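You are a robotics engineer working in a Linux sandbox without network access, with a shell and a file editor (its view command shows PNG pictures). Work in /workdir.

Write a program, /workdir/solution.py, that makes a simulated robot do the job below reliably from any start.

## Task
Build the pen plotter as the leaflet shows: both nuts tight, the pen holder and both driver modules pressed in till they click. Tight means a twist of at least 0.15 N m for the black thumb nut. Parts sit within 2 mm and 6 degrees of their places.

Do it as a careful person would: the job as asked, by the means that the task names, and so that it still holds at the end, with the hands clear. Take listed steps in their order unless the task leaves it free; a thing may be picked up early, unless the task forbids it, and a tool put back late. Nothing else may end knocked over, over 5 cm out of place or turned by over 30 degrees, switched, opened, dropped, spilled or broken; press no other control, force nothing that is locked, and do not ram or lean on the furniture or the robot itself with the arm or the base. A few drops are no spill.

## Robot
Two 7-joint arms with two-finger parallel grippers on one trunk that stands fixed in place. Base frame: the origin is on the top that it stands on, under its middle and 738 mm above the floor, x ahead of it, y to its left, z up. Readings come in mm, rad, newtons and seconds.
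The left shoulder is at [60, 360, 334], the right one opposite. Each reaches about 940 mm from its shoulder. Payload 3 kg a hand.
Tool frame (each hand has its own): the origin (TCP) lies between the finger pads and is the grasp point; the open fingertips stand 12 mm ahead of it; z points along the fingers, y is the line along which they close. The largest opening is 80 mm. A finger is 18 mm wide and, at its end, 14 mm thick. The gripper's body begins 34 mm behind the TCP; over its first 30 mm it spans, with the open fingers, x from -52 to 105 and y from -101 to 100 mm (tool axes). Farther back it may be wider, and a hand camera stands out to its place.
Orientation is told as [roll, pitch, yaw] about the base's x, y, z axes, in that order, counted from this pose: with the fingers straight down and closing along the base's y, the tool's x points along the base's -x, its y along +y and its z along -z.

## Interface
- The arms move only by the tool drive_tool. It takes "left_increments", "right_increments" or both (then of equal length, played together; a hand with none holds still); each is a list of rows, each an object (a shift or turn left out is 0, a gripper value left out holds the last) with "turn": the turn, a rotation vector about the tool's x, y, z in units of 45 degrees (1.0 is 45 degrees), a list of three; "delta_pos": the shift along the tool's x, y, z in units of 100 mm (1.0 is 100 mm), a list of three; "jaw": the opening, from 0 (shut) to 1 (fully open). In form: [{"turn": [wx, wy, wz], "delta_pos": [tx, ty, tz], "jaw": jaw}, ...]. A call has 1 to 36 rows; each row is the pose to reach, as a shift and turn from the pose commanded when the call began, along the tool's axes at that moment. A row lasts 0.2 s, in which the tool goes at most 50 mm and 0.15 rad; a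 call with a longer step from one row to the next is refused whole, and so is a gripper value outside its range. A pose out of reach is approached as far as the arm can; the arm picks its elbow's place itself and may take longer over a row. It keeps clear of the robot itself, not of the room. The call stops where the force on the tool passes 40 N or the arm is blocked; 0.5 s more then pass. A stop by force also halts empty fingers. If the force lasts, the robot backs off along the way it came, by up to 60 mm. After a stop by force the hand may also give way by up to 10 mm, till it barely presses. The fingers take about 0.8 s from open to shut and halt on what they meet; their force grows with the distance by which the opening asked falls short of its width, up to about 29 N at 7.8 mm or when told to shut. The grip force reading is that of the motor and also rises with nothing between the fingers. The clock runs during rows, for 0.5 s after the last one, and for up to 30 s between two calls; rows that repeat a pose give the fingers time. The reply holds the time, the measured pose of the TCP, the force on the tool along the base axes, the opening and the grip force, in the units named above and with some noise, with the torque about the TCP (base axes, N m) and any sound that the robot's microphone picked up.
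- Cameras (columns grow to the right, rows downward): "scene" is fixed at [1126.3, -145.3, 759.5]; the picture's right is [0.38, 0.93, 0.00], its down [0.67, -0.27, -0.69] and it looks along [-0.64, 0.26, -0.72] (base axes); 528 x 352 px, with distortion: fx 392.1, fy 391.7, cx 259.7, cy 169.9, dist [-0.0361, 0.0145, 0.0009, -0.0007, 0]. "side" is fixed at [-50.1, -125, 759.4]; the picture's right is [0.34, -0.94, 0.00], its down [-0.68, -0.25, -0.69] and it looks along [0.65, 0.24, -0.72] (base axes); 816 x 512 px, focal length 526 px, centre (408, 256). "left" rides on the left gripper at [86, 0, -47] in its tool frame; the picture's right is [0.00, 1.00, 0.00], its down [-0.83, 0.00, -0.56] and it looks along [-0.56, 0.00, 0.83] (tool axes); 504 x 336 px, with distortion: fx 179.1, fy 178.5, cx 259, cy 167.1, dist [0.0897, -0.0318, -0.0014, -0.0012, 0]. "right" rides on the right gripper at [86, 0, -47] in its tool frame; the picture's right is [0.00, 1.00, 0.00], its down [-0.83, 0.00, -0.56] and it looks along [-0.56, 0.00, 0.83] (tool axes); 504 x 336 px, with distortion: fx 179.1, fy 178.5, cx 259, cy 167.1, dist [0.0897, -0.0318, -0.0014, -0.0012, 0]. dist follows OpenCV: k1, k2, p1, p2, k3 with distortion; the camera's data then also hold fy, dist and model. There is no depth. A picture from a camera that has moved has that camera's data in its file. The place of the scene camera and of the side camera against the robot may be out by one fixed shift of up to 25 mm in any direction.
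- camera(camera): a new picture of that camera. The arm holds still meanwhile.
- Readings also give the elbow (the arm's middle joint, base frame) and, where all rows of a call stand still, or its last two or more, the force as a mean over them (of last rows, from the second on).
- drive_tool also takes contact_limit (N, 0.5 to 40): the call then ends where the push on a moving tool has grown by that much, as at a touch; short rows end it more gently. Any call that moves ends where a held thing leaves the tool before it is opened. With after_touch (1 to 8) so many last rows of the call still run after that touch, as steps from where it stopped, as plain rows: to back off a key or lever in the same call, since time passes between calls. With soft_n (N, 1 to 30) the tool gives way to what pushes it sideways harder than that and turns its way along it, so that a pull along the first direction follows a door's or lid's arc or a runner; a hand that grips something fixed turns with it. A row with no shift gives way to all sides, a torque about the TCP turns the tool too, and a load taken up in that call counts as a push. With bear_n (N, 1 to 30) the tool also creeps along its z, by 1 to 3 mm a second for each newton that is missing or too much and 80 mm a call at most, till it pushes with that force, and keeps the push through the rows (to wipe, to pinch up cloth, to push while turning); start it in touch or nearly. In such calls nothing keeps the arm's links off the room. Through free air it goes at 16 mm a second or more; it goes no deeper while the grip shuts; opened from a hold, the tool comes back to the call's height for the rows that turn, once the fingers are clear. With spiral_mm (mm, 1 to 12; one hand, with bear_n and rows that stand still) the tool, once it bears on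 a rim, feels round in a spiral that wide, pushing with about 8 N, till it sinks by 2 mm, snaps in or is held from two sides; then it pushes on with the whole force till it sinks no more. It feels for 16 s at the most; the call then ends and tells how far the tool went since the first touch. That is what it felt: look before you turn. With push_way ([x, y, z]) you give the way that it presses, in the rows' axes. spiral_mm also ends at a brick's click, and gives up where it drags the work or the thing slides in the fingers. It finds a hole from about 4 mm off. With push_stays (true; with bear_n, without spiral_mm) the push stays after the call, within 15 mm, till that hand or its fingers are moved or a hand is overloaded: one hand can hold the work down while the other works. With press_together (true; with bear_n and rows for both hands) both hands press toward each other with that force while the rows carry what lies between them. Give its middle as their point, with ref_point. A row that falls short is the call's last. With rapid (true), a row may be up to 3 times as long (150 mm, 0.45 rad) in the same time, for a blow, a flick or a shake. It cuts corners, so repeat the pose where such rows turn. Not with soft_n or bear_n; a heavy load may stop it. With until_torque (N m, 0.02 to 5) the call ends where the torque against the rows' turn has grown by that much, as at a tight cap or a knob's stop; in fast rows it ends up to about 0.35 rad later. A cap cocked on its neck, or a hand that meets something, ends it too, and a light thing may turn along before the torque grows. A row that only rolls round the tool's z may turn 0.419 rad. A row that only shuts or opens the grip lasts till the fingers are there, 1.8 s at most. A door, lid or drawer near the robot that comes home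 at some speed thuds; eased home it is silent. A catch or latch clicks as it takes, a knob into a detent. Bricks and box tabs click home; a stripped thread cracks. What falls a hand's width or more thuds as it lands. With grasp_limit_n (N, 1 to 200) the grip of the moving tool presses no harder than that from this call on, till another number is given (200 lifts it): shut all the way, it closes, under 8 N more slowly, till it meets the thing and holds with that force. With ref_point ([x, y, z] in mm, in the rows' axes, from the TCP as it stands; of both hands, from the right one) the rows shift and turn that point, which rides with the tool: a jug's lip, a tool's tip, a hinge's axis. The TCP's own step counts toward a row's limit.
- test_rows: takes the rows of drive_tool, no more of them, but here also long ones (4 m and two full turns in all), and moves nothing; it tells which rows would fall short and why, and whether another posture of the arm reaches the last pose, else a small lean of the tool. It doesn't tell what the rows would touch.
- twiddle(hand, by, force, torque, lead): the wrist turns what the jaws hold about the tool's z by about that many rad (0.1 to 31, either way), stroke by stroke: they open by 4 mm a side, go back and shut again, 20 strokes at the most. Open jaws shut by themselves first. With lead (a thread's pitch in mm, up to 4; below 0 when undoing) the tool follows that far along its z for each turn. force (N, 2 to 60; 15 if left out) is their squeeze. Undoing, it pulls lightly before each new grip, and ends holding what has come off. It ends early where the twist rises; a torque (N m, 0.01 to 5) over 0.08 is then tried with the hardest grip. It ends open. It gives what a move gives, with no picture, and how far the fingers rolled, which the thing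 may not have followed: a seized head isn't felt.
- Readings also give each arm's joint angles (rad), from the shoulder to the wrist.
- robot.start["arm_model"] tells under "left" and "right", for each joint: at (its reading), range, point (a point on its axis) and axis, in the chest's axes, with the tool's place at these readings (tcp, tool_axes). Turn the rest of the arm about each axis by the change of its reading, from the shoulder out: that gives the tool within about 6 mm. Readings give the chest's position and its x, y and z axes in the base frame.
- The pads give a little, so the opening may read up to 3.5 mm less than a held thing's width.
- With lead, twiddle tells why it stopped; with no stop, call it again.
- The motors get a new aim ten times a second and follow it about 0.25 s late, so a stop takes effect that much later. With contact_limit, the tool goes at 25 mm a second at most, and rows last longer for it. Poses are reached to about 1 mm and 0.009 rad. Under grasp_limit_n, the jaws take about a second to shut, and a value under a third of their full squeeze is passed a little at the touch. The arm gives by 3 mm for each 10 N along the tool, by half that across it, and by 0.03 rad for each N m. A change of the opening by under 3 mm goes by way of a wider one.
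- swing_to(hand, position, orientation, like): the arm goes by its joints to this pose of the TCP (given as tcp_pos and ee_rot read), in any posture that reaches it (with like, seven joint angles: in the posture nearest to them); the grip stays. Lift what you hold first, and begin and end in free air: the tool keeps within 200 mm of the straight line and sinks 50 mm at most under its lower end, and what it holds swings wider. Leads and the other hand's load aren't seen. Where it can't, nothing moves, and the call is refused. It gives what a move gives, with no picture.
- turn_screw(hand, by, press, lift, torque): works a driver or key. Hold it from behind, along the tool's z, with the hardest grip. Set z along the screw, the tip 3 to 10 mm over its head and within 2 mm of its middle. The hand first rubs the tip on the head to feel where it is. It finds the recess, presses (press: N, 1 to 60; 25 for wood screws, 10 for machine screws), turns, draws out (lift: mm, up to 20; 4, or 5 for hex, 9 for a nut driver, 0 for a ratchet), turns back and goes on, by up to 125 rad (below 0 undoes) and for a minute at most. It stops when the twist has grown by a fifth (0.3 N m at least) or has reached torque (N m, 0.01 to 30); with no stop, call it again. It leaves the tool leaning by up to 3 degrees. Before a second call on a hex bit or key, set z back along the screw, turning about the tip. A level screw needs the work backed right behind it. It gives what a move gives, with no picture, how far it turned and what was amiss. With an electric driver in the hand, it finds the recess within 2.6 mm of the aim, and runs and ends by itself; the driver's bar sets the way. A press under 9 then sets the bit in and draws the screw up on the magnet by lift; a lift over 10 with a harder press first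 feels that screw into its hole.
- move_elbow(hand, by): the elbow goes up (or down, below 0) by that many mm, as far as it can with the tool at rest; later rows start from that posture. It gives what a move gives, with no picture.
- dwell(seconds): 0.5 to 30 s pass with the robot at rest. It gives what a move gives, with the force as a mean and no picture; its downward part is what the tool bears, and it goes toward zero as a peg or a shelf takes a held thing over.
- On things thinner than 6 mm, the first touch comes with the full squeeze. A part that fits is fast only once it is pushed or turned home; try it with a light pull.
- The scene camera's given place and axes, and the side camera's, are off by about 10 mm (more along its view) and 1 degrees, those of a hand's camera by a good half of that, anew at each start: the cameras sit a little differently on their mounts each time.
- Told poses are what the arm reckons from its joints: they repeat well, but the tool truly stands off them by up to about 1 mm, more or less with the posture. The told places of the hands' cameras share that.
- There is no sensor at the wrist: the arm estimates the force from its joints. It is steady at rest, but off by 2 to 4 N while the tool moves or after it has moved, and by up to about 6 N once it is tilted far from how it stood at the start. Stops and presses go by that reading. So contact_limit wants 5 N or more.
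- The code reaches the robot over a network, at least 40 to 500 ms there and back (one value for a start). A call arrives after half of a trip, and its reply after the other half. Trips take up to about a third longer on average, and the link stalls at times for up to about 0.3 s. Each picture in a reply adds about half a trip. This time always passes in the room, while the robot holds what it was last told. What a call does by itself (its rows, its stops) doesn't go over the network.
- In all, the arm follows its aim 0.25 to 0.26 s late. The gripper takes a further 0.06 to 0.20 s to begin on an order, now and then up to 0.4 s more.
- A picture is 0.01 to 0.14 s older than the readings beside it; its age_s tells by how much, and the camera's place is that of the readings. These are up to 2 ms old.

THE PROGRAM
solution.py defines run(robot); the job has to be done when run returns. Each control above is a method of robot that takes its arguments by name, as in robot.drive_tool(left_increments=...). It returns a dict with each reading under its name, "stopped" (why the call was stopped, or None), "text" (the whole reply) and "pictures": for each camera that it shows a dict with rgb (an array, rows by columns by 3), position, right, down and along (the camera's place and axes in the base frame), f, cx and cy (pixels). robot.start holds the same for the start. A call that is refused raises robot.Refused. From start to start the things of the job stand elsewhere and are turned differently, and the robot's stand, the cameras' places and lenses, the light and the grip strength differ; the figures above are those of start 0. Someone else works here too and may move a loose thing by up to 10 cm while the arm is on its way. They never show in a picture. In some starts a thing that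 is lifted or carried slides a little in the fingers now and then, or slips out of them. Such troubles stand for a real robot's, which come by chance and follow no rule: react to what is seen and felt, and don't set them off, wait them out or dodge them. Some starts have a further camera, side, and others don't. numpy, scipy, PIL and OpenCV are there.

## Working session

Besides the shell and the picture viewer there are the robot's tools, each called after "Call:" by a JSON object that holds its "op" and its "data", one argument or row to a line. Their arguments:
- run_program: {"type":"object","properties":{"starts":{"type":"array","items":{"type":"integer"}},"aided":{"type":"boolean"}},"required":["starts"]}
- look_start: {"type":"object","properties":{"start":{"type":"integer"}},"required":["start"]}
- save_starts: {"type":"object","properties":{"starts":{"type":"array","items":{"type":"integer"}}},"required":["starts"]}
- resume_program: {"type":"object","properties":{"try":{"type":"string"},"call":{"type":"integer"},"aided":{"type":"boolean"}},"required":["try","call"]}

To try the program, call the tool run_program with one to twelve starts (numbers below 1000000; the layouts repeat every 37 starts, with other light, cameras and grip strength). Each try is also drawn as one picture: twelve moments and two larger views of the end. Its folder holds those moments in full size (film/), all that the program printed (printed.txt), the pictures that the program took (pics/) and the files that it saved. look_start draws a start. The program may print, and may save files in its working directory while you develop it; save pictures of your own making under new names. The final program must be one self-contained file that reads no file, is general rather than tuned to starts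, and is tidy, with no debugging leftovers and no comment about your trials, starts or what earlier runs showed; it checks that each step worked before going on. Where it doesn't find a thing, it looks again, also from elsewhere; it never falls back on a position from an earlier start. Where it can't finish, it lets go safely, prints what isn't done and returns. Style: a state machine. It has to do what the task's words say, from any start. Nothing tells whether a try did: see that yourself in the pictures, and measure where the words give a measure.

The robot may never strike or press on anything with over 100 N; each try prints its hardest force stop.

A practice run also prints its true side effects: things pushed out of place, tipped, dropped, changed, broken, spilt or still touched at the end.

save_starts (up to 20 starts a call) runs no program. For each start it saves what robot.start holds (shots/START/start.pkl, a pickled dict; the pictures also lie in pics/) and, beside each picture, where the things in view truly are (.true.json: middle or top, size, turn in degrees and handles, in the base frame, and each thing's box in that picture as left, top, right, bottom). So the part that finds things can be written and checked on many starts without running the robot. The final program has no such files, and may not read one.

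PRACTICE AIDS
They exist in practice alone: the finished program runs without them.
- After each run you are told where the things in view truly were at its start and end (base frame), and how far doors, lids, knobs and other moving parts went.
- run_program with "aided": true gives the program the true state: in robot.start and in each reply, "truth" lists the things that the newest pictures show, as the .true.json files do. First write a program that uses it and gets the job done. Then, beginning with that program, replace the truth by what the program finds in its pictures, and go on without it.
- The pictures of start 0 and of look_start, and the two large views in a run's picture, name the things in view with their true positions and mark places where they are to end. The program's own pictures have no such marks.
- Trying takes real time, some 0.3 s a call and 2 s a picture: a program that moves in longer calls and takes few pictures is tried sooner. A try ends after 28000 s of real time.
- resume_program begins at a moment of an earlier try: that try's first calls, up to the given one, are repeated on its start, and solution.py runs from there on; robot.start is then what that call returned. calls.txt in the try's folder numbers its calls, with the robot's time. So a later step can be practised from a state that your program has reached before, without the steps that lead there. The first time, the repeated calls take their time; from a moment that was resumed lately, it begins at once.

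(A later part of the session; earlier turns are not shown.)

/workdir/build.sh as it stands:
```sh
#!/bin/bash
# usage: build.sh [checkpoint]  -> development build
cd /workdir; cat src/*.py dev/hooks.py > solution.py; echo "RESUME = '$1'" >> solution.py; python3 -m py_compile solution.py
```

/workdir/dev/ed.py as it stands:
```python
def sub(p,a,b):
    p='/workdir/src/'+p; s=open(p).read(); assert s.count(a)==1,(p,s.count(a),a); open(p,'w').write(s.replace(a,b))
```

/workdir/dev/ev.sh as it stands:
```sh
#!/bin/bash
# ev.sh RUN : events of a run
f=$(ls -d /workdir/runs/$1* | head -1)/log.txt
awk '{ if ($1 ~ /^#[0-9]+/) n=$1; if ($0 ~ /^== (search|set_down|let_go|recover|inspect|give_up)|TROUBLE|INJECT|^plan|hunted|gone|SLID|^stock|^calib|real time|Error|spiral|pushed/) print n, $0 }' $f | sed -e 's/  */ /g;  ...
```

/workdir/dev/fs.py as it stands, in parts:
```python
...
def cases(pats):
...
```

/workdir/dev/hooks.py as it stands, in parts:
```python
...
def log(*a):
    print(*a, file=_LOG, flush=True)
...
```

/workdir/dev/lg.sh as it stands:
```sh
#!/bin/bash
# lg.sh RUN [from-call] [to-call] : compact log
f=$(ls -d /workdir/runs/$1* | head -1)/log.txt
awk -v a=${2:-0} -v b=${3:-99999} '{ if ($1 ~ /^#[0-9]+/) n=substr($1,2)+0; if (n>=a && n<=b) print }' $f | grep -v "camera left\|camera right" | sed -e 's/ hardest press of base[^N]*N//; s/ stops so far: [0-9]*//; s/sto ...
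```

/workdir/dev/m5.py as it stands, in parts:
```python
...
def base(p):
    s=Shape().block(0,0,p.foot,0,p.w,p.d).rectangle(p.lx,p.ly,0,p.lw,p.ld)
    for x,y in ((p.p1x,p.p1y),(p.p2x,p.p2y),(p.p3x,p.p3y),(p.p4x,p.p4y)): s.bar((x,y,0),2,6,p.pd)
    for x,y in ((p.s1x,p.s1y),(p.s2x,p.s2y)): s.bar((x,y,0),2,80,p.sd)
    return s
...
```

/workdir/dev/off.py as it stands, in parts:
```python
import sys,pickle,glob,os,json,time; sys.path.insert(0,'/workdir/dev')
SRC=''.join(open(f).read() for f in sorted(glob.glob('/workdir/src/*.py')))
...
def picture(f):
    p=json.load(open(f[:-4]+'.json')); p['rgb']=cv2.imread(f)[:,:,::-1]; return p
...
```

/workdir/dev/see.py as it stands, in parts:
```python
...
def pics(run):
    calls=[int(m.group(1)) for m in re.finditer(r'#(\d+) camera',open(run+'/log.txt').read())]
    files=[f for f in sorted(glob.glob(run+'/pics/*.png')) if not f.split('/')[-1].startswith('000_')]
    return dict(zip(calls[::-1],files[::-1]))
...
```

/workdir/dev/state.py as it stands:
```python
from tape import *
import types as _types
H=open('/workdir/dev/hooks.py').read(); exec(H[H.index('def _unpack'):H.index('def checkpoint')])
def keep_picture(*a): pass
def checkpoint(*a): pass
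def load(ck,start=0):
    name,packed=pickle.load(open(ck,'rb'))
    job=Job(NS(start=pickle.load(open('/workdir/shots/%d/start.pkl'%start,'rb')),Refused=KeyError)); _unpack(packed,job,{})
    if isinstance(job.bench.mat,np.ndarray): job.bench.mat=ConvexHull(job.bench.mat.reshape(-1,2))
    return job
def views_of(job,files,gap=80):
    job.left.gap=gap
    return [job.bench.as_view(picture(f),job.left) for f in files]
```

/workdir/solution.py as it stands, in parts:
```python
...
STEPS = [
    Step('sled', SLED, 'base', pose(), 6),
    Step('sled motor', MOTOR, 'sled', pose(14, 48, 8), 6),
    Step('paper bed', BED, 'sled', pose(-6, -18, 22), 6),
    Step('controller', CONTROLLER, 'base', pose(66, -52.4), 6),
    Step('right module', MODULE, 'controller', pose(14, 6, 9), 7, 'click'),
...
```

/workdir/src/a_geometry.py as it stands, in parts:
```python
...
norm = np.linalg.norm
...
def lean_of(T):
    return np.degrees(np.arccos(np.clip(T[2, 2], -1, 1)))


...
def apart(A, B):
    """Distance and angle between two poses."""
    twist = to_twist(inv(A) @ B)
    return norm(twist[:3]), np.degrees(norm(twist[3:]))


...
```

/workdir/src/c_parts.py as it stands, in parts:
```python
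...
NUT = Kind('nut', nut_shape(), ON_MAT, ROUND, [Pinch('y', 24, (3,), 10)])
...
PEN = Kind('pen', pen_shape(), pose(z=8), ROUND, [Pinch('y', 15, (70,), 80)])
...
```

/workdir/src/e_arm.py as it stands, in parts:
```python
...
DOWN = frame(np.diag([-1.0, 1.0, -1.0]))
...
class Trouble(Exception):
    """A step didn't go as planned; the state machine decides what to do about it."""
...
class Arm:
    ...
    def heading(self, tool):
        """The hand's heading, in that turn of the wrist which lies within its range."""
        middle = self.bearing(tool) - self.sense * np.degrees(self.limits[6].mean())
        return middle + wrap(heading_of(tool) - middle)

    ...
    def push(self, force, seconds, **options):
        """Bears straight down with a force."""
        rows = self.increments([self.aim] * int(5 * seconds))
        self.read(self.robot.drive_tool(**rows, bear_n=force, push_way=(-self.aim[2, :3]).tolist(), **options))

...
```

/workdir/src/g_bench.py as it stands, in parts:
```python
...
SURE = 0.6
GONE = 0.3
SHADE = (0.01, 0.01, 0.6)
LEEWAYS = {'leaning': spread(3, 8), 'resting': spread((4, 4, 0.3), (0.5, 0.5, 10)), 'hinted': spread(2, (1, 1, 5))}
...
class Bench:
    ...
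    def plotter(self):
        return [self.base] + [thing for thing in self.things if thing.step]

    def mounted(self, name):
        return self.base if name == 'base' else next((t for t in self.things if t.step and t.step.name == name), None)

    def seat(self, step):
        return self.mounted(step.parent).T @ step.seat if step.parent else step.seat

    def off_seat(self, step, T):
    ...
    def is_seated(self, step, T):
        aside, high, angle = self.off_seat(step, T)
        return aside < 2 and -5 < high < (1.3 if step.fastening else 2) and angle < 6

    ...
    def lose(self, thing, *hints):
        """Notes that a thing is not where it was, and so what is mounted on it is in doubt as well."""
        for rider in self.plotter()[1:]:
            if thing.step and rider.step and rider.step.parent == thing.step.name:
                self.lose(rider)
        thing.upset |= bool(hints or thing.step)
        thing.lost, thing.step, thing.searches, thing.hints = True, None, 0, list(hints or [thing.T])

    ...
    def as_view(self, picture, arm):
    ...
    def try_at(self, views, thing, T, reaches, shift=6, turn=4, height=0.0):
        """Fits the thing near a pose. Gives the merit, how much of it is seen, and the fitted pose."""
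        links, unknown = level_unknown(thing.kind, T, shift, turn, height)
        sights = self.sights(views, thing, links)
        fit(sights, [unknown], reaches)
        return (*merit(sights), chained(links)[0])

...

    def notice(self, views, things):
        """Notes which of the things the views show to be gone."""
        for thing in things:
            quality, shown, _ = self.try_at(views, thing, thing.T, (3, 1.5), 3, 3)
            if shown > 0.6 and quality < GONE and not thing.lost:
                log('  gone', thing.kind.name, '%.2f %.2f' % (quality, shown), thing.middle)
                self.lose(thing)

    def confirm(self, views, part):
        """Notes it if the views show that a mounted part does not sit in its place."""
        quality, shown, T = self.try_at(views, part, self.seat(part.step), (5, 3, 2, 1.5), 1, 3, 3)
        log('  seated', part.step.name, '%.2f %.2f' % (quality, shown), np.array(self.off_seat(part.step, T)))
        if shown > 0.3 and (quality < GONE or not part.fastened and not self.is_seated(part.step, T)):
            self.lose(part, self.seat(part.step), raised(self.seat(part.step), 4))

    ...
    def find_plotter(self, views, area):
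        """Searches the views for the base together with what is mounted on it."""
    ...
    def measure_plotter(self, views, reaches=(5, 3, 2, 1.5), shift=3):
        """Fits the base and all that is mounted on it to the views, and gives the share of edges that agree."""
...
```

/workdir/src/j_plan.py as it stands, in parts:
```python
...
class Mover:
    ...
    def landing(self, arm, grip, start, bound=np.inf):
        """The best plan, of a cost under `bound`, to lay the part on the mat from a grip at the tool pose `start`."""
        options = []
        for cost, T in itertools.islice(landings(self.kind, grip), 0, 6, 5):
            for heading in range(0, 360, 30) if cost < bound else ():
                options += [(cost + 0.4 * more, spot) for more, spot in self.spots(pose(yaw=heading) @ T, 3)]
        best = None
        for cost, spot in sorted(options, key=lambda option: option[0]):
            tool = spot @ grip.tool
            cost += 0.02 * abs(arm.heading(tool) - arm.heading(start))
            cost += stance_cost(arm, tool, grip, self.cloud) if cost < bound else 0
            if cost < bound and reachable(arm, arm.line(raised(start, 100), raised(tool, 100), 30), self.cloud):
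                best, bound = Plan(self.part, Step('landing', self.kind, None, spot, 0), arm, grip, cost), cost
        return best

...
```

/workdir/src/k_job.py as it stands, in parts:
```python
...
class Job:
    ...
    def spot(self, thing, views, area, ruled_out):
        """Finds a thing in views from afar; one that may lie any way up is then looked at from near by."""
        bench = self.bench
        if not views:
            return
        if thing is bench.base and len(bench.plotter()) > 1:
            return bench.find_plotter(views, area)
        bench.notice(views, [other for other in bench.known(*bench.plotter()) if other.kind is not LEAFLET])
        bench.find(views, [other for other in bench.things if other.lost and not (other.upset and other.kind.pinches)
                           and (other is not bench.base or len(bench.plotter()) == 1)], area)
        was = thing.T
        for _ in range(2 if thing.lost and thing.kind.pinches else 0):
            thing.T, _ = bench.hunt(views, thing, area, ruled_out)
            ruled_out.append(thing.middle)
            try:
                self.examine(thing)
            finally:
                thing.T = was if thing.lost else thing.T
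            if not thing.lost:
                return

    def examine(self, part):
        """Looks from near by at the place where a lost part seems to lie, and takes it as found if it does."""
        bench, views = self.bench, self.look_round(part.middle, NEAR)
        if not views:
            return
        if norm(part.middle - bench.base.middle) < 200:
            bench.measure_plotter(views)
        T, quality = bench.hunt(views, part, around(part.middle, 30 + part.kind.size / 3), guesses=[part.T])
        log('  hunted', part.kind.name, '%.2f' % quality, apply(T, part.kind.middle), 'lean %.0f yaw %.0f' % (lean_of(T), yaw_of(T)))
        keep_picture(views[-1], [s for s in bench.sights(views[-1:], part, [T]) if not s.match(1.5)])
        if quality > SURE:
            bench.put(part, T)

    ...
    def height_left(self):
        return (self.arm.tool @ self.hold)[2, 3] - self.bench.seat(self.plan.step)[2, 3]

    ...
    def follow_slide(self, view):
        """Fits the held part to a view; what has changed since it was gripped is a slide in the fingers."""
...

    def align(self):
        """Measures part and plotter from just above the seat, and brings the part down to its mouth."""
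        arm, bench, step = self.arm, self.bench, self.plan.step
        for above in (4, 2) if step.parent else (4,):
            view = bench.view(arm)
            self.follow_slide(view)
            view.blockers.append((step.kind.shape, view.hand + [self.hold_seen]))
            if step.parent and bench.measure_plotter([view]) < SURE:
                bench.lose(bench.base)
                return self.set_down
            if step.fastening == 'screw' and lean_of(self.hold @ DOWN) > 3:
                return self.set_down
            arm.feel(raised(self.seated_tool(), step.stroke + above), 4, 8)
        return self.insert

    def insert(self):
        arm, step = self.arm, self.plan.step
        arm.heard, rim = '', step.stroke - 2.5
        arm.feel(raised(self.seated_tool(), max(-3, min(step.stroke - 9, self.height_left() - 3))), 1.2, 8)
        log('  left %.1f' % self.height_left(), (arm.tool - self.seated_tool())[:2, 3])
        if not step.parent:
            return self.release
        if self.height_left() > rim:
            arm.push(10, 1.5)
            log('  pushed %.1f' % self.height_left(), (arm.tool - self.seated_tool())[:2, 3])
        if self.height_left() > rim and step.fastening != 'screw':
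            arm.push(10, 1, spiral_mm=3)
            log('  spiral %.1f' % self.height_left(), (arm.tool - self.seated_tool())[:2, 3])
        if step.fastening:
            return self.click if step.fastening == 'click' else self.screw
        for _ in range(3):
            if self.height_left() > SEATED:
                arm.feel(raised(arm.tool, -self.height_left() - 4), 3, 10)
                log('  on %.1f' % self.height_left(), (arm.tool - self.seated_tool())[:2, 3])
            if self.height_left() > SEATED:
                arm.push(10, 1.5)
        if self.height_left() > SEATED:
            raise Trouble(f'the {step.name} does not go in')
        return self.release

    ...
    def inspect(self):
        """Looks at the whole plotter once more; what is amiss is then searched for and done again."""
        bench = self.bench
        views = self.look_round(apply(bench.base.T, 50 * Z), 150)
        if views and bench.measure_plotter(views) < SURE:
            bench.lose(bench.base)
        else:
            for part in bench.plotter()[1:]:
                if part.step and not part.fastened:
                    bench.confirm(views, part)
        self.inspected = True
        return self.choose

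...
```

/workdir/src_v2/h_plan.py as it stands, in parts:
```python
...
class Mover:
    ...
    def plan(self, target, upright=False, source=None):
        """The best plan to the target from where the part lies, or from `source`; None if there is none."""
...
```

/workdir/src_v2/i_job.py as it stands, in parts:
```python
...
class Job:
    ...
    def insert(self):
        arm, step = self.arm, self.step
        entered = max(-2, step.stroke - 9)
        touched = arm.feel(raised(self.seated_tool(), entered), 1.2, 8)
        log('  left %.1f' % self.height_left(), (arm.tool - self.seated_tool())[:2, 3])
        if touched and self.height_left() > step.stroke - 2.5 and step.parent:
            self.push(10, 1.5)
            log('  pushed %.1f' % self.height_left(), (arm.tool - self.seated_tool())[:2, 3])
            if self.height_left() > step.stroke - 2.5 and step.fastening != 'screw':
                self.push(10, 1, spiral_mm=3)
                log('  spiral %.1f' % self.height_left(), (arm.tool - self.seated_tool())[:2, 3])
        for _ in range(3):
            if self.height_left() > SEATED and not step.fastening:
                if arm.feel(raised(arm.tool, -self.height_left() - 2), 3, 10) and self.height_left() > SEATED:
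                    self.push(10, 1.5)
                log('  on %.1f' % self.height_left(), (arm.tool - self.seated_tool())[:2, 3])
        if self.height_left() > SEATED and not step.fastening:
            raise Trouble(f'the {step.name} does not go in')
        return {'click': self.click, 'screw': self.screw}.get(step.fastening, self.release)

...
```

```bash
cd /workdir; python3 - <<'E'
import sys; sys.path.insert(0,'/workdir/dev')
from ed import sub
sub('j_plan.py','''            cost += 0.02 * abs(arm.heading(tool) - arm.heading(start))
''','''            cost += 0.02 * abs(arm.heading(tool) - arm.heading(start))
            cost += sum(5 * (apart(plan.step.seat, spot)[0] < 40) for plan in self.setbacks)
''')
sub('k_job.py','''        if norm(part.middle - bench.base.middle) < 200:
            bench.measure_plotter(views)
''','''        if norm(part.middle - bench.base.middle) < 200 and bench.measure_plotter(views) > SURE:
            bench.notice(views, bench.plotter()[1:])
''')
sub('k_job.py','''                bench.lose(bench.base)
                return self.set_down
            if step.fastening == 'screw' and lean_of(self.hold @ DOWN) > 3:
''','''                bench.lose(bench.base)
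                return self.set_down
            if step.parent and not self.parent_stays(view):
                bench.lose(bench.mounted(step.parent))
                return self.set_down
            if step.fastening == 'screw' and lean_of(self.hold @ DOWN) > 3:
''')
sub('k_job.py','''    def insert(self):
''','''    def parent_stays(self, view):
        """Whether the part that is to bear the held one shows no sign of being out of its place."""
        parent = self.bench.mounted(self.plan.step.parent)
        quality, shown, _ = self.bench.try_at([view], parent, parent.T, (2, 1.5), 0.5, 0.5)
        log('  parent %.2f %.2f' % (quality, shown))
        return quality > GONE or shown < 0.3

    def insert(self):
''')
sub('k_job.py','''        if self.height_left() > rim:
            arm.push(10, 1.5)
''','''        if step.kind is PEN and not self.parent_stays(self.view_past_load()):
            raise Trouble('the pen bears on its holder')
        if self.height_left() > rim:
            arm.push(10, 1.5)
''')
sub('k_job.py','''            view = bench.view(arm)
            self.follow_slide(view)
            view.blockers.append((step.kind.shape, view.hand + [self.hold_seen]))
''','''            view = self.view_past_load()
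''')
sub('k_job.py','''    def align(self):
''','''    def view_past_load(self):
        view = self.bench.view(self.arm)
        self.follow_slide(view)
        view.blockers.append((self.plan.part.kind.shape, view.hand + [self.hold_seen]))
        return view

    def align(self):
''')
sub('k_job.py','''                if part.step and not part.fastened:
                    bench.confirm(views, part)
''','''                if part.step:
                    bench.confirm(views, part)
''')
E
cat > dev/pa.py <<'E'
# quality of the parent in align views, and of mounted parts in views near the plotter
from fs import *
for R,P,g,n,tp,first in cases(sys.argv[1:]):
    job=load(R+'/ck/%03d_align.pkl'%n); st=job.plan.step
    if not st.parent: continue
    o=[]
    for m in (n+1,n+3):
        if m not in P: continue
        view=job.bench.as_view(picture(P[m]),job.arm); view.blockers.append((st.kind.shape, view.hand + [job.hold_seen]))
        job.bench.measure_plotter([view]); par=job.bench.mounted(st.parent)
        o+=job.bench.try_at([view], par, par.T, (2, 1.5), 0.5, 0.5)[:2]
    if min(o[::2])<0.62: print(os.path.basename(R),n,st.name,np.array(o))
E
cd dev; export OMP_NUM_THREADS=1 OPENBLAS_NUM_THREADS=1; (timeout 280 python3 pa.py 019 020 > /tmp/a.txt & timeout 280 python3 pa.py 021 022 > /tmp/c.txt; wait); cat /tmp/a.txt /tmp/c.txt; grep -h "seated" ../runs/02[01]*/log.txt | awk '{q=$(NF-4); print}' | sed 's/\[ /[/' | awk '{for(i=2;i<=NF;i++) if($i ~ /^[01]\.[0-9][0-9]$/){ if($i<0.6) print; break}}'
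```

```text
019_start1 99 paper bed [0.68 0.33 0.15 0.  ]
019_start5 864 gantry [0.88 0.13 0.15 0.  ]
022_start3 682 pen [0.37 0.25 0.19 0.22]
022_start3 718 pen [0.34 0.46 0.33 0.48]
022_start3 787 pen [0.08 0.85 0.15 0.  ]
  seated pen 0.44 0.80 [1.11 -0.17  0.  ]
  seated sled motor 0.58 0.44 [0.13 0.47 1.44]
  seated left nut 0.42 1.00 [0.52 -2.06  0.  ]
  seated right nut 0.34 1.00 [0.68 -1.74  0.  ]
  seated left nut 0.42 1.00 [0.81 -2.64  0.  ]
  seated right nut 0.37 1.00 [0.86 -1.75  0.  ]
```

```bash
cd /workdir; grep "seated.*nut\|twiddle [-0-9]" runs/019*/log.txt runs/02[01]*/log.txt | grep -v "#" | cut -c1-150 | tail -40; cat > dev/pb.py <<'E'
# merits of mounted parts in the views of inspect and of examine
from fs import *
for pat in sys.argv[1:]:
  for R in sorted(glob.glob('/workdir/runs/'+pat+'*')):
    P=pics(R); cks=sorted(glob.glob(R+'/ck/*.pkl')); nums=[int(os.path.basename(c)[:3]) for c in cks]
    for ck,n in zip(cks,nums):
        if not ck.endswith(('inspect.pkl','search.pkl')): continue
        end=min([m for m in nums if m>n]+[9999]); ms=[m for m in sorted(P) if n<m<=end][-3:]
        job=load(ck); B=job.bench
        if len(ms)<2 or B.base.lost: continue
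        job.left.gap=80; views=[B.as_view(picture(P[m]),job.left if 'left' in P[m] else job.right) for m in ms]
        q=B.measure_plotter(views); o=[]
        for t in B.plotter()[1:]:
            a,b,_=B.try_at(views,t,t.T,(3,1.5),3,3)
            if a<0.55 and b>0.3: o.append('%s %.2f/%.2f'%(t.step.name,a,b))
        print(os.path.basename(R),os.path.basename(ck),'%.2f'%q,o,flush=True)
E
cd dev;  export OMP_NUM_THREADS=1 OPENBLAS_NUM_THREADS=1; (timeout 280 python3 pb.py 019 020 > /tmp/a.txt & timeout 280 python3 pb.py 021 022 > /tmp/c.txt; wait); cat /tmp/a.txt /tmp/c.txt | grep -v "search.pkl 0.[6-9]. \[\]"
```

```text
runs/020_start18/log.txt:  twiddle 3.8 [-0.29 -0.33] 0.77 1.00 [0.44 3.48 0.  ]
runs/020_start18/log.txt:  twiddle 4.2 [-0.28 -0.64] 0.73 1.00 [0.25 1.42 0.  ]
runs/020_start18/log.txt:  twiddle 4.0 [-0.6  -0.46] 0.80 1.00 [0.75 0.08 0.  ]
runs/020_start18/log.txt:  seated left nut 0.93 1.00 [ 0.4  -0.27  0.  ]
runs/020_start18/log.txt:  twiddle 4.0 [-0.22 -0.36] 0.75 1.00 [0.52 3.95 0.  ]
runs/020_start18/log.txt:  twiddle 5.4 [-0.23 -0.61] 0.79 1.00 [0.36 1.73 0.  ]
runs/020_start18/log.txt:  twiddle 6.2 [-0.55 -0.62] 0.84 1.00 [ 0.32 -0.08  0.  ]
runs/020_start18/log.txt:  twiddle 7.2 [-0.86 -0.08] 0.87 1.00 [ 0.3  -0.05  0.  ]
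runs/020_start18/log.txt:  twiddle 8.1 [-0.52  0.09] 0.90 1.00 [ 0.31 -0.08  0.  ]
runs/020_start18/log.txt:  twiddle 5.7 [-0.2  -0.46] 0.83 1.00 [ 0.13 -0.06  0.  ]
runs/020_start18/log.txt:  seated right nut 0.90 1.00 [0.1  0.36 0.  ]
runs/020_start5/log.txt:  twiddle 2.5 [ 0.16 -0.33] 0.79 1.00 [0.3  3.56 0.  ]
runs/020_start5/log.txt:  twiddle 3.7 [-0.22  0.35] 0.68 1.00 [0.08 1.42 0.  ]
runs/020_start5/log.txt:  twiddle 3.5 [-0.85 -0.31] 0.37 1.00 [0.22 4.32 0.  ]
runs/020_start5/log.txt:  twiddle 6.4 [-0.65  0.27] 0.30 1.00 [0.22 3.07 0.  ]
runs/020_start5/log.txt:  twiddle 6.4 [-0.31  1.09] 0.40 1.00 [0.37 1.38 0.  ]
runs/020_start5/log.txt:  seated left nut 0.84 1.00 [ 0.65 -0.45  0.  ]
runs/020_start5/log.txt:  twiddle 4.8 [0.44 0.69] 0.71 1.00 [0.13 4.26 0.  ]
runs/020_start5/log.txt:  twiddle 3.0 [-0.31  0.45] 0.74 1.00 [0.05 1.78 0.  ]
runs/020_start5/log.txt:  twiddle 5.4 [-0.53 -0.12] 0.68 1.00 [0.12 0.11 0.  ]
runs/020_start5/log.txt:  twiddle 7.5 [-0.43  0.6 ] 0.57 1.00 [0.15 0.34 0.  ]
runs/020_start5/log.txt:  twiddle 8.8 [0.71 2.08] 0.33 1.00 [0.07 3.06 0.  ]
runs/020_start5/log.txt:  twiddle 8.2 [-0.48  0.63] 0.76 1.00 [0.11 0.4  0.  ]
runs/020_start8/log.txt:  twiddle 1.0 [ 0.51 -0.08] 0.76 1.00 [0.24 3.81 0.  ]
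runs/020_start8/log.txt:  twiddle 3.6 [0.13 0.16] 0.79 1.00 [0.09 1.65 0.  ]
runs/020_start8/log.txt:  twiddle 4.2 [-0.02  0.42] 0.76 1.00 [ 0.11 -0.29  0.  ]
runs/020_start8/log.txt:  twiddle 6.8 [0.09 0.02] 0.84 1.00 [ 0.12 -0.27  0.  ]
runs/020_start8/log.txt:  twiddle 7.3 [0.   0.76] 0.83 1.00 [ 0.21 -0.1   0.  ]
runs/020_start8/log.txt:  twiddle 7.4 [0.17 0.58] 0.78 1.00 [0.14 0.14 0.  ]
runs/020_start8/log.txt:  twiddle 6.9 [0.08 0.35] 0.77 1.00 [0.25 0.2  0.  ]
runs/020_start8/log.txt:  seated left nut 0.89 1.00 [ 0.58 -0.19  0.  ]
runs/020_start8/log.txt:  twiddle 3.3 [0.71 0.19] 0.80 1.00 [0.27 4.1  0.  ]
runs/020_start8/log.txt:  twiddle 4.6 [ 0.37 -0.62] 0.81 1.00 [0.16 1.69 0.  ]
runs/020_start8/log.txt:  twiddle 4.9 [ 0.12 -0.5 ] 0.86 1.00 [ 0.29 -0.31  0.  ]
runs/020_start8/log.txt:  twiddle 6.9 [0.9  0.55] 0.76 1.00 [0.18 0.08 0.  ]
runs/020_start8/log.txt:  seated right nut 0.87 1.00 [0.21 0.33 0.  ]
runs/021_start2/log.txt:  seated left nut 0.42 1.00 [ 0.52 -2.06  0.  ]
runs/021_start2/log.txt:  seated right nut 0.34 1.00 [ 0.68 -1.74  0.  ]
runs/021_start3/log.txt:  seated left nut 0.42 1.00 [ 0.81 -2.64  0.  ]
runs/021_start3/log.txt:  seated right nut 0.37 1.00 [ 0.86 -1.75  0.  ]
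019_start1 394_search.pkl 0.56 ['controller 0.13/0.80', 'right module 0.04/0.99']
019_start1 413_search.pkl 0.59 ['controller 0.12/0.80', 'right module 0.03/0.98']
019_start1 445_search.pkl 0.55 ['controller 0.11/0.80', 'right module 0.03/1.00']
019_start1 468_search.pkl 0.52 ['controller 0.11/0.83', 'right module 0.02/0.99']
019_start1 485_search.pkl 0.56 ['controller 0.12/0.80', 'right module 0.03/0.96']
019_start1 508_search.pkl 0.59 ['controller 0.12/0.80', 'right module 0.03/0.97']
019_start1 533_search.pkl 0.57 ['controller 0.13/0.81', 'right module 0.02/0.96']
019_start1 557_search.pkl 0.53 ['controller 0.09/0.81', 'right module 0.03/0.97']
019_start1 578_search.pkl 0.55 ['controller 0.12/0.80', 'right module 0.03/0.98']
019_start1 598_search.pkl 0.51 ['controller 0.12/0.79', 'right module 0.02/0.99']
019_start1 617_search.pkl 0.52 ['controller 0.12/0.81', 'right module 0.02/0.99']
019_start1 639_search.pkl 0.58 ['controller 0.13/0.80', 'right module 0.03/0.96']
019_start1 657_search.pkl 0.55 ['controller 0.11/0.80', 'right module 0.03/0.96']
019_start1 681_search.pkl 0.50 ['controller 0.10/0.80', 'right module 0.02/0.99']
019_start1 702_search.pkl 0.56 ['controller 0.11/0.82', 'right module 0.03/0.96']
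019_start1 725_search.pkl 0.57 ['controller 0.12/0.81', 'right module 0.03/0.97']
019_start1 758_search.pkl 0.52 ['controller 0.12/0.81', 'right module 0.03/0.99']
019_start5 019_search.pkl 0.50 []
020_start18 359_inspect.pkl 0.83 []
021_start2 380_search.pkl 0.79 ['left nut 0.27/0.98', 'right nut 0.24/1.00']
021_start2 444_search.pkl 0.81 ['left nut 0.34/1.00']
021_start2 531_inspect.pkl 0.83 ['left nut 0.44/1.00', 'right nut 0.43/1.00']
021_start3 568_search.pkl 0.82 ['right nut 0.33/1.00']
022_start3 596_search.pkl 0.80 ['left nut 0.32/1.00', 'right nut 0.30/1.00']
022_start3 691_search.pkl 0.78 ['pen holder 0.21/0.51', 'sled motor 0.24/0.55']
022_start3 761_search.pkl 0.78 ['sled motor 0.34/0.39']
```

```bash
cd /workdir/dev; sed -e 's/if n<m<=end\]\[-3:\]/if n<m<=end][:3]/' pb.py > pc.py;  export OMP_NUM_THREADS=1 OPENBLAS_NUM_THREADS=1; (timeout 280 python3 pc.py 019_start5 020 > /tmp/a.txt & timeout 280 python3 pc.py 021 022 > /tmp/c.txt; wait); cat /tmp/a.txt /tmp/c.txt | grep -v "search.pkl 0.[6-9]. \[\]"; cat /tmp/a.txt /tmp/c.txt | wc -l
```

```text
020_start18 359_inspect.pkl 0.83 []
021_start2 380_search.pkl 0.82 ['left nut 0.40/1.00', 'right nut 0.35/1.00']
021_start2 414_search.pkl 0.86 ['left nut 0.44/1.00', 'right nut 0.43/1.00']
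021_start2 444_search.pkl 0.86 ['left nut 0.39/1.00', 'right nut 0.46/0.50']
021_start2 474_search.pkl 0.87 ['left nut 0.39/1.00']
021_start2 531_inspect.pkl 0.83 ['left nut 0.44/1.00', 'right nut 0.43/1.00']
021_start3 383_search.pkl 0.83 ['left nut 0.35/1.00']
021_start3 419_search.pkl 0.84 ['left nut 0.50/1.00', 'right nut 0.35/1.00']
021_start3 516_search.pkl 0.83 ['left nut 0.50/1.00', 'right nut 0.49/1.00']
021_start3 568_search.pkl 0.80 ['left nut 0.42/1.00', 'right nut 0.32/1.00']
022_start3 596_search.pkl 0.82 ['left nut 0.50/1.00', 'right nut 0.43/1.00']
022_start3 624_search.pkl 0.86 ['left nut 0.36/1.00']
022_start3 659_search.pkl 0.76 ['pen holder 0.47/1.00', 'left nut 0.38/1.00', 'right nut 0.36/1.00']
022_start3 691_search.pkl 0.73 ['pen holder 0.22/1.00', 'left nut 0.34/1.00', 'right nut 0.34/1.00']
022_start3 727_search.pkl 0.75 ['pen holder 0.22/1.00', 'left nut 0.38/1.00', 'right nut 0.34/1.00']
022_start3 761_search.pkl 0.78 ['pen holder 0.26/1.00', 'left nut 0.31/1.00', 'sled motor 0.46/0.70']
022_start3 800_search.pkl 0.77 ['pen holder 0.32/0.97', 'left nut 0.35/1.00', 'sled motor 0.51/0.73']
022_start3 832_search.pkl 0.78 ['pen holder 0.27/0.97', 'left nut 0.37/1.00', 'sled motor 0.49/0.73']
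022_start3 875_search.pkl 0.72 ['pen holder 0.23/0.98', 'left nut 0.34/1.00', 'right nut 0.35/1.00', 'sled motor 0.09/0.64']
58
```

```bash
cd /workdir; python3 - <<'E'
import sys; sys.path.insert(0,'/workdir/dev')
from ed import sub
sub('g_bench.py','''    def notice(self, views, things):
''','''    def notice(self, views, things, least=GONE):
''')
sub('g_bench.py','''            if shown > 0.6 and quality < GONE and not thing.lost:''','''            if shown > 0.6 and quality < least and not thing.lost:''')
sub('g_bench.py','''    def confirm(self, views, part):
''','''    def review(self, views):
        """Measures the plotter, notes which of its parts are out of place, and gives the share of edges that agree."""
        quality = 0 if self.base.lost else self.measure_plotter(views)
        if quality > SURE - 0.1:
            self.notice(views, self.plotter()[1:], ASTRAY)
        return quality

    def confirm(self, views, part):
''')
sub('g_bench.py','''GONE = 0.3
''','''ASTRAY = 0.45
GONE = 0.3
''')
sub('k_job.py','''        if norm(part.middle - bench.base.middle) < 200 and bench.measure_plotter(views) > SURE:
            bench.notice(views, bench.plotter()[1:])
''','''        if norm(part.middle - bench.base.middle) < 200:
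            bench.review(views)
''')
sub('k_job.py','''        if thing is bench.base and len(bench.plotter()) > 1:
            return bench.find_plotter(views, area)
''','''        if thing is bench.base and len(bench.plotter()) > 1:
            bench.find_plotter(views, area)
        bench.review(views)
''')
sub('k_job.py','''        if views and bench.measure_plotter(views) < SURE:
            bench.lose(bench.base)
        else:
            for part in bench.plotter()[1:]:
                if part.step:
''','''        if views and bench.review(views) < SURE:
            bench.lose(bench.base)
        else:
            for part in bench.plotter()[1:]:
                if part.step and not part.fastened:
''')
sub('k_job.py','''        return quality > GONE or shown < 0.3
''','''        return quality > ASTRAY or shown < 0.2
''')
sub('k_job.py','''            if step.parent and bench.measure_plotter([view]) < SURE:
                bench.lose(bench.base)
                return self.set_down
            if step.parent and not self.parent_stays(view):
                bench.lose(bench.mounted(step.parent))
                return self.set_down
''','''            if step.parent and bench.measure_plotter([view]) < SURE:
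                bench.lose(bench.base)
                return self.set_down
            if step.parent and not self.parent_stays(view):
                bench.lose(bench.mounted(step.parent))
                return self.set_down
''')
E
cat >> dev/hooks.py <<'E'
def skip_screwing():
    Job.screw = _no_screw
    old = Bench.notice
    Bench.notice = lambda self, views, things, least=GONE: old(self, views, [t for t in things if not (t.kind is NUT and t.step)], least)
E
sed -n '/def spot/,/def examine/p' src/k_job.py; grep -n "self.bench.seat(self.plan.step)\|bench.seat(plan.step)" src/k_job.py | cut -c1-140
```

```text
    def spot(self, thing, views, area, ruled_out):
        """Finds a thing in views from afar; one that may lie any way up is then looked at from near by."""
        bench = self.bench
        if not views:
            return
        if thing is bench.base and len(bench.plotter()) > 1:
            bench.find_plotter(views, area)
        bench.review(views)
        bench.notice(views, [other for other in bench.known(*bench.plotter()) if other.kind is not LEAFLET])
        bench.find(views, [other for other in bench.things if other.lost and not (other.upset and other.kind.pinches)
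                           and (other is not bench.base or len(bench.plotter()) == 1)], area)
        was = thing.T
        for _ in range(2 if thing.lost and thing.kind.pinches else 0):
            thing.T, _ = bench.hunt(views, thing, area, ruled_out)
            ruled_out.append(thing.middle)
            try:
                self.examine(thing)
            finally:
                thing.T = was if thing.lost else thing.T
            if not thing.lost:
                return

    def examine(self, part):
190:        log('plan %.0f' % plan.cost, plan.arm.side, plan.part.kind.name, plan.step.name, 'w %.0f' % plan.grip.width, plan.grip.tool[:3, 
245:            turns = part.kind.turns(bench.seat(plan.step))
274:        return self.bench.seat(self.plan.step) @ pose(yaw=turn) @ inv(self.hold)
277:        return (self.arm.tool @ self.hold)[2, 3] - self.bench.seat(self.plan.step)[2, 3]
429:            seats = [raised(self.bench.seat(plan.step), height) for height in (0, 4)] if plan.step.parent else []
```

```bash
cd /workdir; python3 - <<'E'
import sys; sys.path.insert(0,'/workdir/dev')
from ed import sub
sub('g_bench.py','''        return self.mounted(step.parent).T @ step.seat if step.parent else step.seat
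''','''        """The pose that a step's part is to have, by where its parent is or else ought to be."""
        if step.parent and not self.mounted(step.parent):
            return self.seat(next(earlier for earlier in STEPS if earlier.name == step.parent)) @ step.seat
        return self.mounted(step.parent).T @ step.seat if step.parent else step.seat
''')
E
./build.sh /workdir/runs/021_start3/ck/582_choose.pkl; cat >> solution.py <<'E'
skip_screwing()
SEARCHES = 6
E
```

```text
(no output)
```

Call:
{"op": "resume_program", "data": {
  "try": "021_start3",
  "call": 582,
  "aided": true
}}

```text
start 3: the program ran to its end; ended at 1751 s after 92 calls; force stops 0; side effects: none; picture: runs/023_start3/film.png
truly, at the start (base frame, mm): plotter base middle [527.0, 140.0, 51.0], turned -12.0 degrees; bed sled middle [353.0, 204.0, 16.0], turned 7.0 degrees; paper bed middle [351.0, 52.0, 7.0], turned -1.0 degrees; plotter gantry middle [495.0, -48.0, 12.0], turned -5.0 degrees; sled motor middle [276.0, 25.0, 11.0], turned 2.0 degrees; spacer tube middle [226.0, 105.0, 34.0], turned -29.0 degrees; sled motor middle [198.0, -9.0, 11.0], turned -21.0 degrees; spacer tube middle [222.0, 221.0, 34.0], turned 15.0 degrees; controller board middle [684.0, -47.0, 10.0], turned 28.0 degrees; plotter pen middle [820.0, 179.0, 56.0], turned -3.0 degrees; black thumb nut middle [707.0, 31.0, 10.0], turned 12.0 degrees; black thumb nut middle [846.0, -57.0, 10.0], turned -15.0 degrees; driver module middle [762.0, 90.0, 22.0], turned -3.0 degrees; driver module middle [810.0, 87.0, 22.0], turned -3.0 degrees; pen holder middle [768.0, 184.0, 20.0], turned -3.0 degrees; pen plotter leaflet middle [574.0, 432.0, 135.0], turned -9.0 degrees
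truly, at the end (base frame, mm): plotter base middle [527.0, 141.0, 51.0], turned -12.0 degrees; bed sled middle [528.0, 142.0, 32.0], turned -12.0 degrees; paper bed middle [518.0, 126.0, 45.0], turned -12.0 degrees; plotter gantry middle [534.0, 171.0, 92.0], turned -12.0 degrees; sled motor middle [556.0, 172.0, 101.0], turned -102.0 degrees; spacer tube middle [448.0, 189.0, 50.0], turned -14.0 degrees; sled motor middle [546.0, 161.0, 35.0], turned -12.0 degrees; spacer tube middle [620.0, 153.0, 50.0], turned 30.0 degrees; controller board middle [582.0, 77.0, 26.0], turned -12.0 degrees; plotter pen middle [518.0, 126.0, 100.0], turned 11.0 degrees; black thumb nut middle [448.0, 189.0, 105.0], turned 13.0 degrees; black thumb nut middle [620.0, 153.0, 105.0], turned 165.0 degrees; driver module middle [569.0, 85.0, 38.0], turned -12.0 degrees; driver module middle [597.0, 80.0, 38.0], turned -12.0 degrees; pen holder middle [522.0, 143.0, 104.0], turned -12.0 degrees; pen plotter leaflet middle [574.0, 432.0, 135.0], turned -9.0 degrees
the plotter is built
```

```bash
cd /workdir; dev/ev.sh 023_start3; dev/lg.sh 023_start3 645 700 | grep -v elbow | cut -c1-160
```

```text
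 plan 0 pen drag w0 from [615 109 43] h-87 p20 to [683 94 43] h-87 p20 lean 87 -> 87
#596 == search None
#612 hunted pen 0.92 [604.55 106.82 23.68] lean 87 yaw -94
#612 plan 4 pen landing w9 from [634 104 33] h-6 p25 to [409 -0 19] h0 p25 lean 87 -> 87
#630 == search None
#642 hunted pen 0.94 [379.5 -0.34 8.78] lean 87 yaw -88
#642 plan 28 pen pen w15 from [343 -0 20] h180 p45 to [514 134 138] h-64 p-42 lean 87 -> 0
#657 SLID
#665 == inspect None
#674 real time 295 cpu 111
 check pen 0.99 1.00 [426.71 -0.45 6.29] -88.0
 #646 t=1678 left=5 [323. -0.5 39.1] [0. 44.9 -179.9] F [1.5 0.6 0.1] gap 80.0
 check pen 0.99 1.00 [426.5 -0.59 6.29] -87.9
 #648 t=1680 left=2 [322.9 -0.6 39.2] [0. 44.9 -179.9] F [1.3 0.6 -0.3] gap 24.8
== grasp pen
 #649 t=1682 left=7 cl=6.0 [342.6 -0.7 20.8] [0. 44.9 -179.9] F [0.6 0. -1.7] gap 24.8
 #650 t=1683 left=1 [342.5 -0.8 20.4] [0. 44.9 -179.9] F [0. 0.9 -2.2] gap 13.5
 TRUE plotter pen [380.0, -2.0, 9.0] -91.0 88 [-2.0, 20.0]
 gripped 0.98 [1.05 0.25 -0.12 -0.19 0.81 0.45]
== lift pen
 #652 t=1686 left=9 cl=15 [342.3 -0.6 64.1] [0. 44.9 -179.9] F [1.3 1.5 -2.2] gap 13.5
 TRUE plotter pen [380.0, -1.0, 53.0] -91.0 88 [42.0, 64.0]
== carry pen
 #653 t=1694 left=36 [459.5 90.7 145.] [-0.1 -14.4 -100.9] F [0.7 1.3 -0.3] gap 13.5
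 TRUE plotter pen [462.0, 100.0, 108.0] -24.0 28 [61.0, 154.0]
 #654 t=1698 left=17 [513.5 134.1 216.5] [0.3 -41.9 -63.8] F [-0.8 0.2 -0.8] gap 13.5
 TRUE plotter pen [518.0, 126.0, 179.0] 11.0 1 [131.0, 226.0]
== align pen
 load 0.95 0.95 [-0. -0. 0. 0. -0. 0.] middle [517.87 125.6 179.34]
 plotter 0.75 [-0.37 0.29 0.03] slack [0. -0. -0.09]
 parent 0.85 0.85
 #656 t=1700 left=3 cl=8 [513.7 135.1 204.6] [-0.2 -42.2 -63.5] F [1.5 1.5 0.5] gap 13.5
 TRUE plotter pen [518.0, 127.0, 167.0] 11.0 1 [119.0, 215.0]
 load 0.89 0.86 [-1.35 0. 0.22 0. 0. 0.] middle [518.57 125.09 167.28]
 SLID
 plotter 0.77 [-0.13 -0.42 -0.02] slack [0. 0. 0.05]
 parent 0.83 0.98
 #658 t=1701 left=1 cl=8 [512.7 135.4 202.6] [-0.2 -42.2 -63.5] F [0.2 1.1 0.4] gap 13.5
 TRUE plotter pen [517.0, 127.0, 165.0] 11.0 1 [117.0, 213.0]
== insert pen
 #659 t=1704 left=10 cl=8 [512.9 134.7 191.8] [0.3 -42.2 -63.8] F [0. 0. 0.5] gap 13.5
 TRUE plotter pen [518.0, 127.0, 154.0] 11.0 1 [107.0, 202.0]
 left 54.0 [0.01 -0.87]
 load 0.92 0.92 [0. 0. 0. 0. 0. -0.] middle [517.97 124.79 154.48]
 parent 0.84 0.95
 #661 t=1709 left=20 cl=10 [512.6 133. 135.9] [0.2 -42.3 -63.9] F [-0.9 -2.8 4.2] gap 13.5
 TRUE plotter gantry [534.0, 171.0, 93.0] -12.0 4 [81.0, 104.0]
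 TRUE sled motor [555.0, 171.0, 102.0] -102.0 4 [92.0, 112.0]
 TRUE plotter pen [518.0, 124.0, 98.0] 11.0 1 [51.0, 146.0]
 TRUE driver module [569.0, 85.0, 38.0] -12.0 0 [27.0, 48.0]
 TRUE pen holder [522.0, 142.0, 102.0] -12.0 4 [88.0, 117.0]
 on -1.9 [-0.29 -2.57]
== release pen
 #662 t=1711 left=1 [512.6 132.9 136.] [0.2 -42.3 -63.9] F [0.7 2.1 -0.5] gap 24.5
 TRUE plotter pen [518.0, 126.0, 100.0] 11.0 0 [53.0, 148.0]
 #663 t=1713 left=8 [492.2 177.1 185.7] [0.2 -42.3 -63.9] F [-0.7 2.7 -0.3] gap 24.5
 #664 t=1714 left=2 [491.5 175.2 187.6] [0.2 -42.3 -63.9] F [-1.4 2.7 -0.5] gap 24.5
 plotter 0.77 [-0.32 0.52 -0.13] slack [0. -0.01 0.14]
 seated pen 0.79 0.70 [0.35 0. 0.]
== choose pen
== inspect None
 #666 t=1723 left=32 [487.6 142.6 212.9] [0. -15.3 0.1] F [1. 0.1 -0.9] gap 80.0
 #668 t=1731 left=36 [521.3 143.3 217.6] [-0.1 -2.3 -127.] F [0.8 1.1 -1.4] gap 80.0
 #669 t=1733 left=7 [527. 143. 217.5] [0. -0.1 -150.1] F [1.2 1.9 -0.8] gap 80.0
 #671 t=1737 left=17 [526.7 142.8 217.6] [0.1 -0.1 150.] F [1.6 -0.2 -1.5] gap 80.0
 plotter 0.83 [0.3 -0.68 0.05] slack [-0.1 0.15 0.23]
 seated paper bed 0.95 0.92 [1.19 1.8 0.39]
 seated gantry 0.85 0.66 [0.44 -0.1 0.12]
 seated controller 0.92 0.45 [0.2 0.02 0.01]
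 seated sled 0.89 0.17 [0.17 -0.3 0.15]
 seated pen 0.82 0.81 [0.88 -0.13 0.]
 seated right spacer 0.90 0.07 [0.42 0.15 0.]
 seated left spacer 0.70 0.22 [0.18 -0.9 0.]
 seated gantry motor 0.86 1.00 [0.34 0.17 0.26]
 seated sled motor 0.82 0.37 [0.36 1.26 0.15]
== choose None
== finish None
 #673 t=1747 left=36 [495.3 94.1 275.3] [0.2 0.2 -70.4] F [0.7 0.9 -1.8] gap 80.0
 #674 t=1751 left=18 [479.6 70. 300.1] [-0.3 -0.3 0.1] F [3.2 1.1 -1.5] gap 80.0
real time 295 cpu 111
```

```bash
cd /workdir; python3 - <<'E'
import sys; sys.path.insert(0,'/workdir/dev')
from ed import sub
sub('k_job.py','-self.height_left() - 4), 3, 10)','-self.height_left() - 2), 3, 10)')
sub('g_bench.py','''        return aside < 2 and -5 < high < (1.3 if step.fastening else 2) and angle < 6''','''        return aside < 2.5 and -5 < high < (1.3 if step.fastening else 3) and angle < 6''')
E
./build.sh; cat >> solution.py <<'E'
skip_screwing()
SEARCHES = 16
SEED = 1
LIMIT = 1700
DROPS = {'any':0.25,'nut':0.3,'spacer':0.4,'holder':0.5,'pen':0.8,'sled':0.2,'gantry':0.5}
E
```

```text
(no output)
```

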